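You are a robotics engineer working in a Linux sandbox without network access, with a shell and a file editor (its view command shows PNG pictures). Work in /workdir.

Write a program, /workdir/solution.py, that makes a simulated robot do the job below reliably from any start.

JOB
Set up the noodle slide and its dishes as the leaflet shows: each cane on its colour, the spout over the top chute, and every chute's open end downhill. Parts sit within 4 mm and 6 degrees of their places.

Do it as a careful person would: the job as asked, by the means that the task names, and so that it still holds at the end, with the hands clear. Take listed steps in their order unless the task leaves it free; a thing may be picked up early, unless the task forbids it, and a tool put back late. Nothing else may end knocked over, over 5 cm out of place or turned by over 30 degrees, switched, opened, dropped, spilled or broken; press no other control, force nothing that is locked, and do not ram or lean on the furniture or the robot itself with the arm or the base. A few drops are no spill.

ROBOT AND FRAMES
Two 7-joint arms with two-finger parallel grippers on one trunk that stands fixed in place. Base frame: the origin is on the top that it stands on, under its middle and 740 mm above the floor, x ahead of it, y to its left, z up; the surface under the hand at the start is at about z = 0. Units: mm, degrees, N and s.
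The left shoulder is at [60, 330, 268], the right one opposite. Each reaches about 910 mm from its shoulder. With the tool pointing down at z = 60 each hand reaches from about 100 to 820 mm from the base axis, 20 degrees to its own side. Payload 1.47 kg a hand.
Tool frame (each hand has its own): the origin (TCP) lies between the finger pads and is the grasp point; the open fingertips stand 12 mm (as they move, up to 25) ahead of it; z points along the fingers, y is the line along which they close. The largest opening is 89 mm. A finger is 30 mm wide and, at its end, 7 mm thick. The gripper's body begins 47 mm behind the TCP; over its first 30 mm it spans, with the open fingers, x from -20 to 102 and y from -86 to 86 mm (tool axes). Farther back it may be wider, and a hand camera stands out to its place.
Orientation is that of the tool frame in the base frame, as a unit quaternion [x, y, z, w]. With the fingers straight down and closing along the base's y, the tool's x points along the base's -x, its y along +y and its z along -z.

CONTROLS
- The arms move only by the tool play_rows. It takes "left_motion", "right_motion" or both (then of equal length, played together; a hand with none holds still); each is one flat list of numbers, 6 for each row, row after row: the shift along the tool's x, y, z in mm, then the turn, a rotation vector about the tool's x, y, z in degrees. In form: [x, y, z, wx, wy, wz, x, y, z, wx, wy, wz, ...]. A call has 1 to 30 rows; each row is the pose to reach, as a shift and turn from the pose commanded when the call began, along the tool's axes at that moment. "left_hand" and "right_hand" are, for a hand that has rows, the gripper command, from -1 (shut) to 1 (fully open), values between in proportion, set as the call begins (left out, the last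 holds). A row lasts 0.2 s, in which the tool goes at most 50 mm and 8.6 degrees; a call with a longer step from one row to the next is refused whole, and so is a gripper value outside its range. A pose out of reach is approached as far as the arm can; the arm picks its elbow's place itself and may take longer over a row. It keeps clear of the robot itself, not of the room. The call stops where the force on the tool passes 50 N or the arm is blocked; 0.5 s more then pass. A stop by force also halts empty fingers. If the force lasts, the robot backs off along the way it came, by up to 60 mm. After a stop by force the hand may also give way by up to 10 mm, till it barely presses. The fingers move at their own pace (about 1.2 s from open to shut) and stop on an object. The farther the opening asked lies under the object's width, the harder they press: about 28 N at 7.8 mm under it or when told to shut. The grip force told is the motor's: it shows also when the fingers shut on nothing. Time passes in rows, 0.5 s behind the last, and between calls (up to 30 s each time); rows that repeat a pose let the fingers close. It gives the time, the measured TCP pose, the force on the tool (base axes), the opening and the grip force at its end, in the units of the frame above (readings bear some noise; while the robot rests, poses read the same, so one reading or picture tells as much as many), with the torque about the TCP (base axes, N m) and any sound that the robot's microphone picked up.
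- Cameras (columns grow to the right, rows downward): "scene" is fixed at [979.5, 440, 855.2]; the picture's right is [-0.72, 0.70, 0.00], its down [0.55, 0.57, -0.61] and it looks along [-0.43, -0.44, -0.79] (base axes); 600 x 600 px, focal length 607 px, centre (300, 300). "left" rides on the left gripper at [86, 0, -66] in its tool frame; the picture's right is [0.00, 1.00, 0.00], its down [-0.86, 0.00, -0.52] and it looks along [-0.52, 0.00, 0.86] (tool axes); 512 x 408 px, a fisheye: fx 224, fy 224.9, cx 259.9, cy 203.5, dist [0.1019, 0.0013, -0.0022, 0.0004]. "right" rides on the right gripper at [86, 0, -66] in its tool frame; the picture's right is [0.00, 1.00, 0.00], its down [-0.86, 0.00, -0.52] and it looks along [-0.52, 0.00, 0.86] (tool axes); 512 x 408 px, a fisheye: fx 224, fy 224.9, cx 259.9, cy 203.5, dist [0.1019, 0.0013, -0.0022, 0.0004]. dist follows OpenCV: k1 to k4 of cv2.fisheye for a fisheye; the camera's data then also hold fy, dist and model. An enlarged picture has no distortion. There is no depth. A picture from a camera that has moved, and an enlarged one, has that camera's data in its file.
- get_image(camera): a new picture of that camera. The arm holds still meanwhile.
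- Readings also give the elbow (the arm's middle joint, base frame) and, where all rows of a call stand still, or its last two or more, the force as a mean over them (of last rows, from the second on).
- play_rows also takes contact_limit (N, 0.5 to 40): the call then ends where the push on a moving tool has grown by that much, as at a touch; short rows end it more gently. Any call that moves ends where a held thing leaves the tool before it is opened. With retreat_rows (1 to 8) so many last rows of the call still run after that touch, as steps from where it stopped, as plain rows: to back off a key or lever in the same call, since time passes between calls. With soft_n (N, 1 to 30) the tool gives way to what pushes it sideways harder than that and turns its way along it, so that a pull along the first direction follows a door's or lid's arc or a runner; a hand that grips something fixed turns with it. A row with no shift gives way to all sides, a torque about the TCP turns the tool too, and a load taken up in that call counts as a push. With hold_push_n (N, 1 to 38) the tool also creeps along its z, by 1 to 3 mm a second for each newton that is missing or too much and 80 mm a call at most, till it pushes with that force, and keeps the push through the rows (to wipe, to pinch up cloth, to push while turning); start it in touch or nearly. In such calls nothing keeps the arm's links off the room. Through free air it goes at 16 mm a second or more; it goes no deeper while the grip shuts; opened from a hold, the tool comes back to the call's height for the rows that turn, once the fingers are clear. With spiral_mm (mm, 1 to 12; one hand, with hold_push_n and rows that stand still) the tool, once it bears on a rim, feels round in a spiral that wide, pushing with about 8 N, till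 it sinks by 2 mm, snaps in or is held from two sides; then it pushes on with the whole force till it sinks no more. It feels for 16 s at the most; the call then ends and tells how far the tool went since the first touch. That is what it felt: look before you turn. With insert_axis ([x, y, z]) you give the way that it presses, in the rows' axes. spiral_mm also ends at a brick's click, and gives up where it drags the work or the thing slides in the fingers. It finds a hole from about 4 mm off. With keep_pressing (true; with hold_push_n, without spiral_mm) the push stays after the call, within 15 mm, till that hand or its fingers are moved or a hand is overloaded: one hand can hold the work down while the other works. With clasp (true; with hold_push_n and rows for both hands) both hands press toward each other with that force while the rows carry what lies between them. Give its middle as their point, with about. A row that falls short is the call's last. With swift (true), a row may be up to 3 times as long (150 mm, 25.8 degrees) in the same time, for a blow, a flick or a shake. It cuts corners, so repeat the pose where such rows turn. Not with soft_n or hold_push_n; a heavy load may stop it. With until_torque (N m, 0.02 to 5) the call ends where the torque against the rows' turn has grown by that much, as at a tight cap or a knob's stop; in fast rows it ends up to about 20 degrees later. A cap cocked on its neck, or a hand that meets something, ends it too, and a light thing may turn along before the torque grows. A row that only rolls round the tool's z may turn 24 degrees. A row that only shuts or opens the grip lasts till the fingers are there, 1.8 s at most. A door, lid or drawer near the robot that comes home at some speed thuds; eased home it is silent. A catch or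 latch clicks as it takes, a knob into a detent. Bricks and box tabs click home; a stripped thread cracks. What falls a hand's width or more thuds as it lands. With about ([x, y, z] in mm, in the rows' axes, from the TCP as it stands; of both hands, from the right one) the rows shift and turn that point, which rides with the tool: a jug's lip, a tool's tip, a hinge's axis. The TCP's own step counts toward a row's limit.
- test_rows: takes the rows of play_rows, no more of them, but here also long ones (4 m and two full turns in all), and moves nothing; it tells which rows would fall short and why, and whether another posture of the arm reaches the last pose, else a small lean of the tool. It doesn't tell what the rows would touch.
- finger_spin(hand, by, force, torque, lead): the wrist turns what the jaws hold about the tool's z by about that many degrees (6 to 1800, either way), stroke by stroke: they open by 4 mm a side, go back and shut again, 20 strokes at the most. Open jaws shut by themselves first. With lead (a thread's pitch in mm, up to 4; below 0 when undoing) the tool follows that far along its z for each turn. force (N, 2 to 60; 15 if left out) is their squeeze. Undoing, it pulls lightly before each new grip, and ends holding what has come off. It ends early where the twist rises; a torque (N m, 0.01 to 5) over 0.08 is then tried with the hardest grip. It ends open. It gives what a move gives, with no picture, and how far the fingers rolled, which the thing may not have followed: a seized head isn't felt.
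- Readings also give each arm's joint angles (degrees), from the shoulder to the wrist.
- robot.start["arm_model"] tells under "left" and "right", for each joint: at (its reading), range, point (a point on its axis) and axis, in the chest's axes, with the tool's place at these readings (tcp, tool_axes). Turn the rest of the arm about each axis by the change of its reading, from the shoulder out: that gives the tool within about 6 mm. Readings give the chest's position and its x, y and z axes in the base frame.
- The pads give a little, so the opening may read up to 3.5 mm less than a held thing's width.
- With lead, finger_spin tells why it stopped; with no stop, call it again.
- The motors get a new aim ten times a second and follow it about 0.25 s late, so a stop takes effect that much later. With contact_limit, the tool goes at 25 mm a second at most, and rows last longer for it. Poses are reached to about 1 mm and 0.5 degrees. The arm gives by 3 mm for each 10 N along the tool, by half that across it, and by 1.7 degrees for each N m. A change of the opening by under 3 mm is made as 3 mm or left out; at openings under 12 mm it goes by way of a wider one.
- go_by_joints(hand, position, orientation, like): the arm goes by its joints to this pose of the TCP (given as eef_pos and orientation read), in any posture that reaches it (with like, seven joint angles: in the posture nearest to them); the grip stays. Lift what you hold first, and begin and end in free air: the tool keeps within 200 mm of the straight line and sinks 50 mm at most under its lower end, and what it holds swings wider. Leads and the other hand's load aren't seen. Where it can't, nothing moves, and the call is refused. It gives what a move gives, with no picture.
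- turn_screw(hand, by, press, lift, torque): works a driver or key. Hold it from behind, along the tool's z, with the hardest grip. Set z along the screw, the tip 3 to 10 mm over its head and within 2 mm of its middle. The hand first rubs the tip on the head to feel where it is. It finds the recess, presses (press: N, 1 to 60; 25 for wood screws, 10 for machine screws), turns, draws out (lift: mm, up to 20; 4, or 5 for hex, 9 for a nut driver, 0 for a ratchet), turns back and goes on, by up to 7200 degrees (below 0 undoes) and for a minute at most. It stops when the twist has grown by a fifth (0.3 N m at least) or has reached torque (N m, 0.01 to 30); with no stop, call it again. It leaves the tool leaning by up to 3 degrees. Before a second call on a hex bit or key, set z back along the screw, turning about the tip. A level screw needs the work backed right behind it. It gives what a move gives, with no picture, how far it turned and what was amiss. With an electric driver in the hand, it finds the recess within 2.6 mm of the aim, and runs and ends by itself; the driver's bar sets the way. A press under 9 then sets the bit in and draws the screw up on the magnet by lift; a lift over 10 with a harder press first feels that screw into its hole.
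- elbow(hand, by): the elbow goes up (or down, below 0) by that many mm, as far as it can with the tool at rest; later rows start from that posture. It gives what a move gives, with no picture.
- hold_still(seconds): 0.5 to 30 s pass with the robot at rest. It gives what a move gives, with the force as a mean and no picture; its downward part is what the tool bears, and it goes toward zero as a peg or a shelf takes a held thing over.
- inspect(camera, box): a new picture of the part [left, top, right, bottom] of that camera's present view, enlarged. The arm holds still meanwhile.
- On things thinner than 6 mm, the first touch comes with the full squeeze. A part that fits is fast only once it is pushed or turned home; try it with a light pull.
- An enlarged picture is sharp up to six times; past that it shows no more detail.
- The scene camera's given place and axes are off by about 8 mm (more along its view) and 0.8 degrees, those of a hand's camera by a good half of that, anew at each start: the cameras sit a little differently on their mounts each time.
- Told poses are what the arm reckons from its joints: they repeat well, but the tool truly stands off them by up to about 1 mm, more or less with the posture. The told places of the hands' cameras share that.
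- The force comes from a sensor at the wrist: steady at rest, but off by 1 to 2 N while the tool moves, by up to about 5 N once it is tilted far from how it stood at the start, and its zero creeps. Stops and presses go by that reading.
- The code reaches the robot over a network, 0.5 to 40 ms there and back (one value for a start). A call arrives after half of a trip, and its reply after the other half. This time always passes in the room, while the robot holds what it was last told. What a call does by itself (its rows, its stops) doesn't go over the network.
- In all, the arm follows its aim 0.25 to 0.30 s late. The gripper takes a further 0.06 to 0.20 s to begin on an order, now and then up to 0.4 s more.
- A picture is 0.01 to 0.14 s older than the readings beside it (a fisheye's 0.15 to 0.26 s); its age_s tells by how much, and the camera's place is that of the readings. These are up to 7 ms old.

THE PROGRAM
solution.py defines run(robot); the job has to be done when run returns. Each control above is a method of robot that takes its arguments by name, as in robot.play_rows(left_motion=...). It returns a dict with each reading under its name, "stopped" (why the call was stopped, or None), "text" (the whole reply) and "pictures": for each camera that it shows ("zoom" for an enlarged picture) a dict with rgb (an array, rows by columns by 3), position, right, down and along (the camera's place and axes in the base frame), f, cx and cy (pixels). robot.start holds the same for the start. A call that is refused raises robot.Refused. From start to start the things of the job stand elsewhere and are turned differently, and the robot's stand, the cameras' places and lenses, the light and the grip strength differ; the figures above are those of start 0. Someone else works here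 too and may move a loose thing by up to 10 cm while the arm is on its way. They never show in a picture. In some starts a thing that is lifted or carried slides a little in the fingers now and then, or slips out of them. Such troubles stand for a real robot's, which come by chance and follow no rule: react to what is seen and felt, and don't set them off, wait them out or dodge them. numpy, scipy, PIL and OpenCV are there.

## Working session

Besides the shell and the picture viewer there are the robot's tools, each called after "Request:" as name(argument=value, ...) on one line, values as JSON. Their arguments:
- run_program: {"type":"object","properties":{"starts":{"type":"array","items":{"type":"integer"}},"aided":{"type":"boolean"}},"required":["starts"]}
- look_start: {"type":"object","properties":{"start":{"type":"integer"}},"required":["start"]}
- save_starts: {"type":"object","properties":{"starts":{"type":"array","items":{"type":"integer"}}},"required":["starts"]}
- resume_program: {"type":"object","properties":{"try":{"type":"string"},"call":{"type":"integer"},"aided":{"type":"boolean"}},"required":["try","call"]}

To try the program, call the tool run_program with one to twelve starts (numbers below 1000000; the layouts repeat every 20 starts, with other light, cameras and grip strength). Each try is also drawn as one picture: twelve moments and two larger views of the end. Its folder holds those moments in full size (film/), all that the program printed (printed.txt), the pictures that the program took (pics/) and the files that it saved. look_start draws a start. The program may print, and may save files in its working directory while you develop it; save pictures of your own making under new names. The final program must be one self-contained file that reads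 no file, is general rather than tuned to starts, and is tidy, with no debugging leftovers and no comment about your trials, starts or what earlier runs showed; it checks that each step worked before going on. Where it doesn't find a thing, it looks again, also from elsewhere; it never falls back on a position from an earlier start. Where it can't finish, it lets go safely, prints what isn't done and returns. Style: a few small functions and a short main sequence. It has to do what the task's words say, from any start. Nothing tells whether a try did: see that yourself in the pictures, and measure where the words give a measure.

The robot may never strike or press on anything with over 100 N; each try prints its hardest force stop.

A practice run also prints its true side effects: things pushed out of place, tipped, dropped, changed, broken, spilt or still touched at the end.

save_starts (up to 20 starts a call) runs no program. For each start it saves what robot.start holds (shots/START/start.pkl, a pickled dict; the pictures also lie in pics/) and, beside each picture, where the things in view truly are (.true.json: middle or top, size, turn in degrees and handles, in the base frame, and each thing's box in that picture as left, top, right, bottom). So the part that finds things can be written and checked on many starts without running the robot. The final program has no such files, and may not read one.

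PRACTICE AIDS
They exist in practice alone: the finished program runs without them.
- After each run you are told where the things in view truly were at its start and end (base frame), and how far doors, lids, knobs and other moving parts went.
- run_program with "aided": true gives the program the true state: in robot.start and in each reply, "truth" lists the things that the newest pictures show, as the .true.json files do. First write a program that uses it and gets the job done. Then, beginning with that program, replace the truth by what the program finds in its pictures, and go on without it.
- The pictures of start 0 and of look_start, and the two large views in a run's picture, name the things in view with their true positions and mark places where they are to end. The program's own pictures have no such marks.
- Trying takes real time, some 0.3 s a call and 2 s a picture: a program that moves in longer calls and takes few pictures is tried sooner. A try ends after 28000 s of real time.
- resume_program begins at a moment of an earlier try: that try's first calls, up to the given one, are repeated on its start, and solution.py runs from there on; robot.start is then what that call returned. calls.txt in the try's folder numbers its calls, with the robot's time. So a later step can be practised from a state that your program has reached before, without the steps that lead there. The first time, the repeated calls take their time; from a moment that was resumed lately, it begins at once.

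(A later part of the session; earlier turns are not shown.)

View /workdir/start0/pics/000_scene.png

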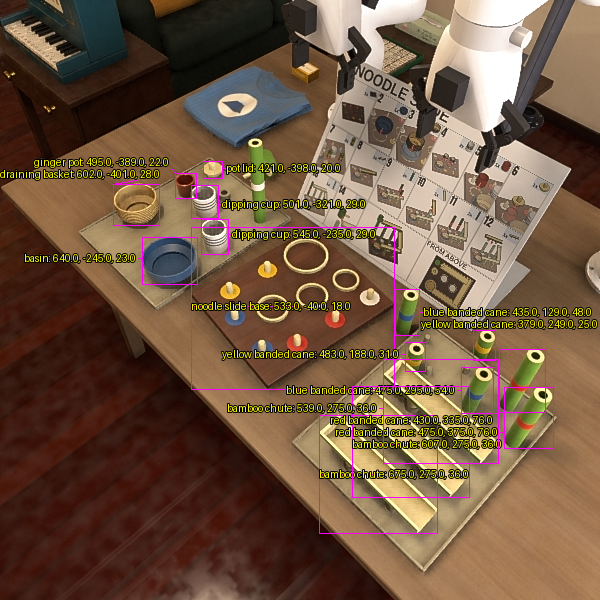

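```bash
cd /workdir && ./lg 011_start0 | grep -v '^ \. \|^ *miss' | grep -v '^ [0-9]' | cut -c1-210 | head -120
```

```text
>> survey s0 call None 
 = calibrate s1-2 -> None cpu 5.7
>> search s3 call 26 [470 -350 0] 260 (180, 80, -30) False
>> study s4 call 34 <cup [488.4 -324.7 6.7 15.5 5.2 -90.6] true-est [6.3 1.6 5.8] tilt 0 yaw -79.0>
 = pin_down s5-6 <cup [500.2 -321 6.7 0.6 0.6 -95.8] true-est [0.6 -0.3 -0.3] tilt 0 yaw -79.0> v15,v16,v17,v18,v19 -> 0.77 cpu 1.3
 = study s4-7 <cup [500.2 -321 6.7 0.6 0.6 -95.8] true-est [0.6 -0.3 -0.3] tilt 0 yaw -79.0> -> True cpu 1.9
>> study s8 call 43 <spout [350.2 -298.9 22.2 -26.1 -51 -26.7] >
 = pin_down s9-10 <spout [349 -300 21.3 -24.8 -51.7 -25.6] > v20,v21,v22,v23,v24 -> 0.77 cpu 3.5
 = study s8-11 <spout [349 -300 21.3 -24.8 -51.7 -25.6] > -> True cpu 4.2
>> search s12 call 53 [470 270 0] 260 (180, 80, -30) False
 + <base [531.5 -39.7 0 0 -0 -6.6] true-est [1.5 -0.3 0] tilt 0 yaw -7.0>
 + <basin [639.3 -244.8 7.1 -0.5 0.2 -91.4] true-est [0.9 -0.3 -0.7] tilt 0 yaw 107.0>
 + <lid [420.5 -397.6 6.3 0 0.1 -89] true-est [0.5 -0.4 -0.2] tilt 0 yaw -10.0>
 + <basket [601.1 -400.7 6.1 0.3 0.2 -89.8] true-est [0.8 -0.4 0.1] tilt 0 yaw -180.0>
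 + <cup [544.7 -234.9 6.2 -0.1 0.2 -90.2] true-est [0.4 -0.2 -0.2] tilt 0 yaw 90.0>
 + <white cane [439.2 -229.5 3.7 0.1 -0.1 -93] >
 + <cup [500.2 -321 6.7 0.6 0.6 -95.8] true-est [0.6 -0.3 -0.3] tilt 0 yaw -79.0>
 + <pot [494.3 -388.7 6.2 0.2 -0 -90.2] true-est [0.6 -0.3 -0.1] tilt 0 yaw -31.0>
 + <spout [349 -300 21.3 -24.8 -51.7 -25.6] >
 + <blue cane [434.2 129.2 -0.1 0 -0.3 -88.2] true-est [0.8 0.1 0.1] tilt 0 yaw -161.0>
 + <blue cane [474.5 295.2 5.5 0 -0.3 -90] true-est [0.5 0 0.6] tilt 0 yaw 90.0>
 + <red cane [429.8 335.4 5.6 -0.1 -0 -87.4] true-est [0.3 -0.4 0.4] tilt 0 yaw 90.0>
 + <red cane [474.3 375.4 5.2 0.1 -0.1 -89.5] true-est [0.6 -0.2 0.8] tilt 0 yaw 90.0>
 + <yellow cane [378.7 249 -0.2 -0 -0.3 -89] true-est [0.3 0.2 0.3] tilt 0 yaw -75.0>
 + <yellow cane [482.3 187.9 5.6 0 -0.3 -90.1] true-est [0.7 0.2 0.5] tilt 0 yaw -50.0>
 + <chute [606.7 275.4 6.7 0.2 -0.2 89.9] true-est [0.2 0.2 0.4] tilt 0 yaw 90.0>
 + <chute [538.3 275.2 6.4 0.4 -0 89.9] true-est [0.5 0.4 0.7] tilt 0 yaw 90.0>
 + <chute [675.6 275.4 6.6 -0.8 -0.1 89.9] true-est [-0.1 0.2 0.5] tilt 0 yaw 90.0>
>> try_step s13 call 62 basin 
>> watch s14 call 62 
 = plan_step s15-16 basin -> PLAN right <basin [639.3 -244.8 7.1 -0.5 0.2 -91.4] true-est [0.9 -0.3 -0.7] tilt 0 yaw 107.0> open 28 gcost 4.0 g [-0 45.3 43] src [684.2 -245.8 50.5 0.5 -0.2 88.6] roll 99 dst [43
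 = pin_down s17-18 <basin [639.6 -245.7 6.3 -0.2 0.6 -90.6] true-est [0.4 0.5 0.1] tilt 0 yaw 107.0> v31,v32 3 -> 0.64 cpu 0.4
 = pin_down s19-20 <basin [639.8 -245.4 6.7 0 0.4 -91.8] true-est [0.2 0.3 -0.5] tilt 0 yaw 107.0> v33 3 -> 0.63 cpu 0.2
 = align s21-22 <basin [446.9 -90.6 34.9 -0.1 0.3 161] true-est [0.1 -0.5 -0.7] tilt 0 yaw -1.0> v34,v35 -> 0.83 cpu 0.6
 = align s23-24 <basin [448.8 -91.9 15.9 0.1 -0 161.4] true-est [0.2 -0.1 0.1] tilt 0 yaw -1.0> v36,v37 -> 0.78 cpu 0.7
 = seated basin True [-0.2 -0.3 -0.1 0.1 -0 168.1]
>> try_step s25 call 84 basket 
>> watch s26 call 84 
 = plan_step s27-28 basket -> PLAN right <basket [601.1 -400.7 6.1 0.3 0.2 -89.8] true-est [0.8 -0.4 0.1] tilt 0 yaw -180.0> open 89 gcost 6.0 g [-0 0 47.7] src [601.4 -400.5 53.7 -0.3 -0.2 90.2] roll 82 dst [4
 = pin_down s29-30 <basket [600.9 -401 5.4 0.4 0.2 -89.3] true-est [0.9 -0.1 0.8] tilt 0 yaw -180.0> v40,v41 3 -> 0.67 cpu 0.4
 = pin_down s31-32 <basket [602.1 -401.3 6.1 0 0.4 -90.3] true-est [-0.2 0.1 0] tilt 0 yaw -180.0> v42 3 -> 0.53 cpu 0.2
 = align s33-34 <basket [449.2 -92.3 56.7 -0.1 0.7 143.4] true-est [-0.1 0 -0.3] tilt 1 yaw 54.0> v43,v44 -> 0.66 cpu 0.8
 = align s35-36 <basket [448.9 -91.6 19.9 0.2 0.4 144.8] true-est [-0 0.4 0.3] tilt 0 yaw 54.0> v45,v46 -> 0.77 cpu 0.7
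 = seated basket True [-0.1 0 0.9 0.1 0.4 151.4]
>> try_step s37 call 106 cup 
>> watch s38 call 106 
 = plan_step s39-40 cup -> PLAN right <cup [544.7 -234.9 6.2 -0.1 0.2 -90.2] true-est [0.4 -0.2 -0.2] tilt 0 yaw 90.0> open 68 gcost 2.2 g [-0 0 40.3] src [544.6 -234.8 46.5 0.1 -0.2 104.8] roll 86 dst [507 -16
 = pin_down s41-42 <cup [544 -235.8 5 0 0.3 -86.8] true-est [1 0.7 1.1] tilt 0 yaw 90.0> v49,v50 3 -> 0.81 cpu 0.7
 = pin_down s43-44 <cup [545.1 -236.2 5.7 -0.1 0.5 -92.5] true-est [-0.1 1 0.4] tilt 0 yaw 90.0> v51 3 -> 0.81 cpu 0.3
 = align s45-46 <cup [507.3 -17.7 34.3 0.1 1.1 -166.8] true-est [0.6 0.2 -0.9] tilt 1 yaw 8.0> v52,v53 -> 0.73 cpu 0.9
 = align s47-48 <cup [507.4 -16.9 15.6 0.1 -0.1 -163.6] true-est [0.6 -0.1 0.4] tilt 0 yaw 9.0> v54,v55 -> 0.75 cpu 0.9
 = seated cup True [0.4 -0.1 -0.4 0.1 -0.1 -157]
>> try_step s49 call 127 cup 
>> watch s50 call 127 
 = plan_step s51-52 cup -> PLAN right <cup [500.2 -321 6.7 0.6 0.6 -95.8] true-est [0.6 -0.3 -0.3] tilt 0 yaw -79.0> open 68 gcost 2.2 g [-0 0 40.3] src [500.6 -320.5 47 -0.6 -0.6 84.2] roll 97 dst [574.3 -44.7
 = pin_down s53-54 <cup [500.3 -321.6 5.7 0 0.4 -95.4] true-est [0.7 0.5 0.4] tilt 0 yaw -79.0> v58,v59 3 -> 0.80 cpu 0.6
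 = pin_down s55-56 <cup [500.9 -322.3 5.9 0.1 0.6 -96.7] true-est [0 1 0.3] tilt 0 yaw -79.0> v60 3 -> 0.78 cpu 0.3
 = align s57-58 <cup [573.3 -45.6 34.2 0.2 1.2 156.3] true-est [0.6 0.2 -0.7] tilt 1 yaw 175.0> v61,v62 -> 0.70 cpu 0.8
 = align s59-60 <cup [574.6 -45.1 15.6 -0.1 -0.1 155.2] true-est [0.5 0.1 0.4] tilt 0 yaw 175.0> v63,v64 -> 0.79 cpu 0.9
 = seated cup True [0.4 -0.3 -0.4 -0.1 -0.1 161.9]
>> try_step s61 call 148 pot 
>> watch s62 call 148 
 = plan_step s63-64 pot -> PLAN right <pot [494.3 -388.7 6.2 0.2 -0 -90.2] true-est [0.6 -0.3 -0.1] tilt 0 yaw -31.0> open 60 gcost 3.2 g [-0 0 35.3] src [494.5 -388.7 41.5 -0.2 0 -0.2] roll 173 dst [438.3 -1.7
 = pin_down s65-66 <pot [493.2 -389.6 4.8 0.6 0 -87.3] true-est [46.6 5.6 1.4] tilt 0 yaw -29.0> v67,v68 3 -> 0.46 cpu 0.6
 = pin_down s67-68 <pot [504.6 -393.5 15.5 -31.4 10.8 -94.6] true-est [59.2 8.4 1.5] tilt 0 yaw -28.0> v69 3 -> 0.19 cpu 0.2
>> study s69 call 159 <pot [494.3 -388.7 6.2 0.2 -0 -90.2] true-est [60.6 6.7 -0.1] tilt 0 yaw -28.0>
 = pin_down s70-71 <pot [512.7 -397.7 34 -23.5 11.4 90.5] true-est [48.9 12.5 9.2] tilt 0 yaw -28.0> v70,v71,v72 -> 0.05 cpu 0.7
 = study s69-72 <pot [512.7 -397.7 34 -23.5 11.4 90.5] true-est [48.9 12.5 9.2] tilt 0 yaw -28.0> -> False cpu 1.0
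>> search s73 call 165 [506.1 -394.5 19.7] 160 (180, 80, -30) True
 + <pot [554.9 -380.9 6.7 0.8 -0.2 -90.7] true-est [-0.1 -1.1 -0.4] tilt 0 yaw -28.0>
!! try_step the fingers did not get hold of it
>> try_step s74 call 173 pot 
>> watch s75 call 173 
 = plan_step s76-77 pot -> PLAN right <pot [554.9 -380.9 6.7 0.8 -0.2 -90.7] true-est [-0.1 -1.1 -0.4] tilt 0 yaw -28.0> open 60 gcost 3.2 g [-0 0 35.3] src [555.4 -381 42 -0.8 0.2 -30.7] roll 205 dst [438.3 -1
 = pin_down s78-79 <pot [555 -381.4 6.5 0.1 0.3 -89.7] true-est [-0.1 -0.7 -0.4] tilt 0 yaw -28.0> v79,v80 3 -> 0.72 cpu 0.6
 = pin_down s80-81 <pot [554.8 -381.2 6 0.3 -0.2 -91.2] true-est [0.1 -0.7 0.1] tilt 0 yaw -28.0> v81 3 -> 0.76 cpu 0.2
 = align s82-83 <pot [436.8 -2.9 33.6 0.9 0.4 -112.6] true-est [0 -0.3 -0.3] tilt 0 yaw -49.0> v82,v83 -> 0.75 cpu 0.8
 = align s84-85 <pot [436.4 -6.7 17.1 -0.2 0.5 -111.8] true-est [-0.3 -1.4 -0.9] tilt 0 yaw -37.0> v84,v85 -> 0.73 cpu 0.9
 = seated pot False [-1.3 -5.2 1.1 -0.3 0.4 -105.2]
>> study s86 call 195 <pot [436.4 -6.7 17.1 -0.2 0.5 -111.8] true-est [-0.3 -1.4 -0.9] tilt 0 yaw -37.0>
 = pin_down s87-88 <pot [435.8 -7.4 16.3 -0.1 -0.2 -113.5] true-est [0.2 -0.5 -0.2] tilt 0 yaw -37.0> v86,v87,v88 -> 0.73 cpu 1.0
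 = study s86-89 <pot [435.8 -7.4 16.3 -0.1 -0.2 -113.5] true-est [0.2 -0.5 -0.2] tilt 0 yaw -37.0> -> True cpu 1.4
 = seated pot False [-1.8 -5.9 0.3 -0 -0.2 -106.9]
!! try_step it does not sit right
>> try_step s90 call 202 pot 
>> watch s91 call 202 
 = plan_step s92-93 pot -> PLAN right <pot [435.8 -7.4 16.3 -0.1 -0.2 -113.5] true-est [0.2 -0.5 -0.2] tilt 0 yaw -37.0> open 60 gcost 3.2 g [-0 0 35.3] src [435.7 -7.6 51.6 0.1 0.2 126.5] roll 94 dst [438.3 -1
 = pin_down s94-95 <pot [435.1 -8.6 14.9 0.1 0.1 -115.3] true-est [0.9 0.5 1.2] tilt 0 yaw -37.0> v91,v92 3 -> 0.76 cpu 0.8
 = pin_down s96-97 <pot [436.2 -8.2 16.1 -0.1 0.1 -114.1] true-est [-0.2 0.2 -0.1] tilt 0 yaw -37.0> v93 3 -> 0.79 cpu 0.4
 = align s98-99 <pot [436.6 1.4 32.6 0.9 -0.3 66.9] true-est [2.1 -4.3 1.7] tilt 1 yaw 145.0> v94,v95 -> 0.63 cpu 0.8
 = align s100-101 <pot [433.7 -9.9 17.9 3.8 4 69.8] true-est [1.3 -0.3 -0.1] tilt 0 yaw 146.0> v96,v97 -> 0.73 cpu 0.9
 = seated pot False [-3.7 -8.6 1.9 3.3 4.4 76.4]
>> study s102 call 224 <pot [433.7 -9.9 17.9 3.8 4 69.8] true-est [1.3 -0.3 -0.1] tilt 0 yaw 146.0>
 = pin_down s103-104 <pot [435.3 -8.3 16.2 0.1 -0.1 71.5] true-est [0.6 -0.6 -0.2] tilt 0 yaw 146.0> v98,v99,v100 -> 0.72 cpu 1.0
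 = study s102-105 <pot [435.3 -8.3 16.2 0.1 -0.1 71.5] true-est [0.6 -0.6 -0.2] tilt 0 yaw 146.0> -> True cpu 1.3
 = seated pot False [-2.2 -6.9 0.2 0.2 -0.1 78.2]
!! try_step it does not sit right
>> try_step s106 call 231 pot 
>> watch s107 call 231 
 = plan_step s108-109 pot -> PLAN right <pot [435.3 -8.3 16.2 0.1 -0.1 71.5] true-est [0.6 -0.6 -0.2] tilt 0 yaw 146.0> open 60 gcost 3.2 g [-0 0 35.3] src [435.4 -8.4 51.6 -0.1 0.1 -63.5] roll 284 dst [438.3 -
 = pin_down s110-111 <pot [435.1 -8.9 15.2 -0.1 -0.2 73.5] true-est [0.9 -0 0.9] tilt 0 yaw 146.0> v103,v104 3 -> 0.72 cpu 0.7
 = pin_down s112-113 <pot [435.3 -9.4 14.7 0 0.1 71.1] true-est [0.7 0.4 1.3] tilt 0 yaw 146.0> v105 3 -> 0.73 cpu 0.3
 = align s114-115 <pot [437.2 -1 30.2 0.7 -0.1 84] true-est [1.6 -0.9 2] tilt 0 yaw 158.0> v106,v107 -> 0.70 cpu 0.8
 = align s116-117 <pot [436.5 -1.8 30 1.2 -0.8 85.1] true-est [1.1 -1 0.5] tilt 1 yaw 158.0> v108,v109 -> 0.69 cpu 0.9
 = align s118-119 <pot [438.6 -2.4 35.6 -0.1 0 84.1] true-est [0.4 0.4 -0.6] tilt 1 yaw 158.0> v110,v111 -> 0.75 cpu 0.8
 = align s120-121 <pot [436.2 -3.6 28.4 1.1 -0.7 82.7] true-est [1.5 -0.2 1] tilt 1 yaw 158.0> v112,v113 -> 0.71 cpu 0.9
 = align s122-123 <pot [438 -1.8 35.1 0.5 0.1 83.2] true-est [0.8 -1.3 0.1] tilt 1 yaw 158.0> v114,v115 -> 0.75 cpu 0.9
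>> put_back s124 call 270 PLAN right <pot [435.3 -8.3 16.2 0.1 -0.1 71.5] true-est [3.6 5.4 18.8] tilt 1 yaw 158.0> open 60 gcost 3.2 g [-0 0 35.3] src [435.4 -8.4 51.6 -0.1 0.1 -63.5] roll 284 dst [438.3 -1.7 
!! try_step it does not go into its seat
>> try_step s125 call 274 pot 
>> watch s126 call 274 
 = plan_step s127-128 pot -> PLAN right <pot [435.7 -9.1 22.2 -0.1 0 71.3] true-est [-0.6 1.1 -7.1] tilt 11 yaw 147.0> open 48 gcost 4.5 g [-0 0 39.3] src [435.6 -9.1 61.5 0.1 -0 86.3] roll 134 dst [438.3 -1.7 
 = pin_down s129-130 <pot [437.5 -10.3 20.6 -7.1 10.4 69] true-est [-0.5 -0.6 -1.5] tilt 11 yaw 147.0> v118,v119 3 -> 0.78 cpu 0.8
>> study s131 call 282 <pot [435.7 -9.1 22.2 -0.1 0 71.3] true-est [-0.6 1.1 -7.1] tilt 11 yaw 147.0>
 = pin_down s132-133 <pot [436.7 -9.2 19.4 -7 8.2 70.3] true-est [0.3 -1 -0.8] tilt 11 yaw 147.0> v120,v121,v122 -> 0.74 cpu 1.0
 = study s131-134 <pot [436.7 -9.2 19.4 -7 8.2 70.3] true-est [0.3 -1 -0.8] tilt 11 yaw 147.0> -> True cpu 1.3
!! try_step it was not where it had been seen
>> try_step s135 call 288 pot 
>> watch s136 call 288 
 = plan_step s137-138 pot -> PLAN left <pot [436.7 -9.2 19.4 -7 8.2 70.3] true-est [0.3 -1 -0.8] tilt 11 yaw 147.0> open 60 gcost 3.8 g [3 0 39.1] src [430 -1.4 57.2 13.3 -15.4 -49.3] roll 171 dst [436.4 0.6 55
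```

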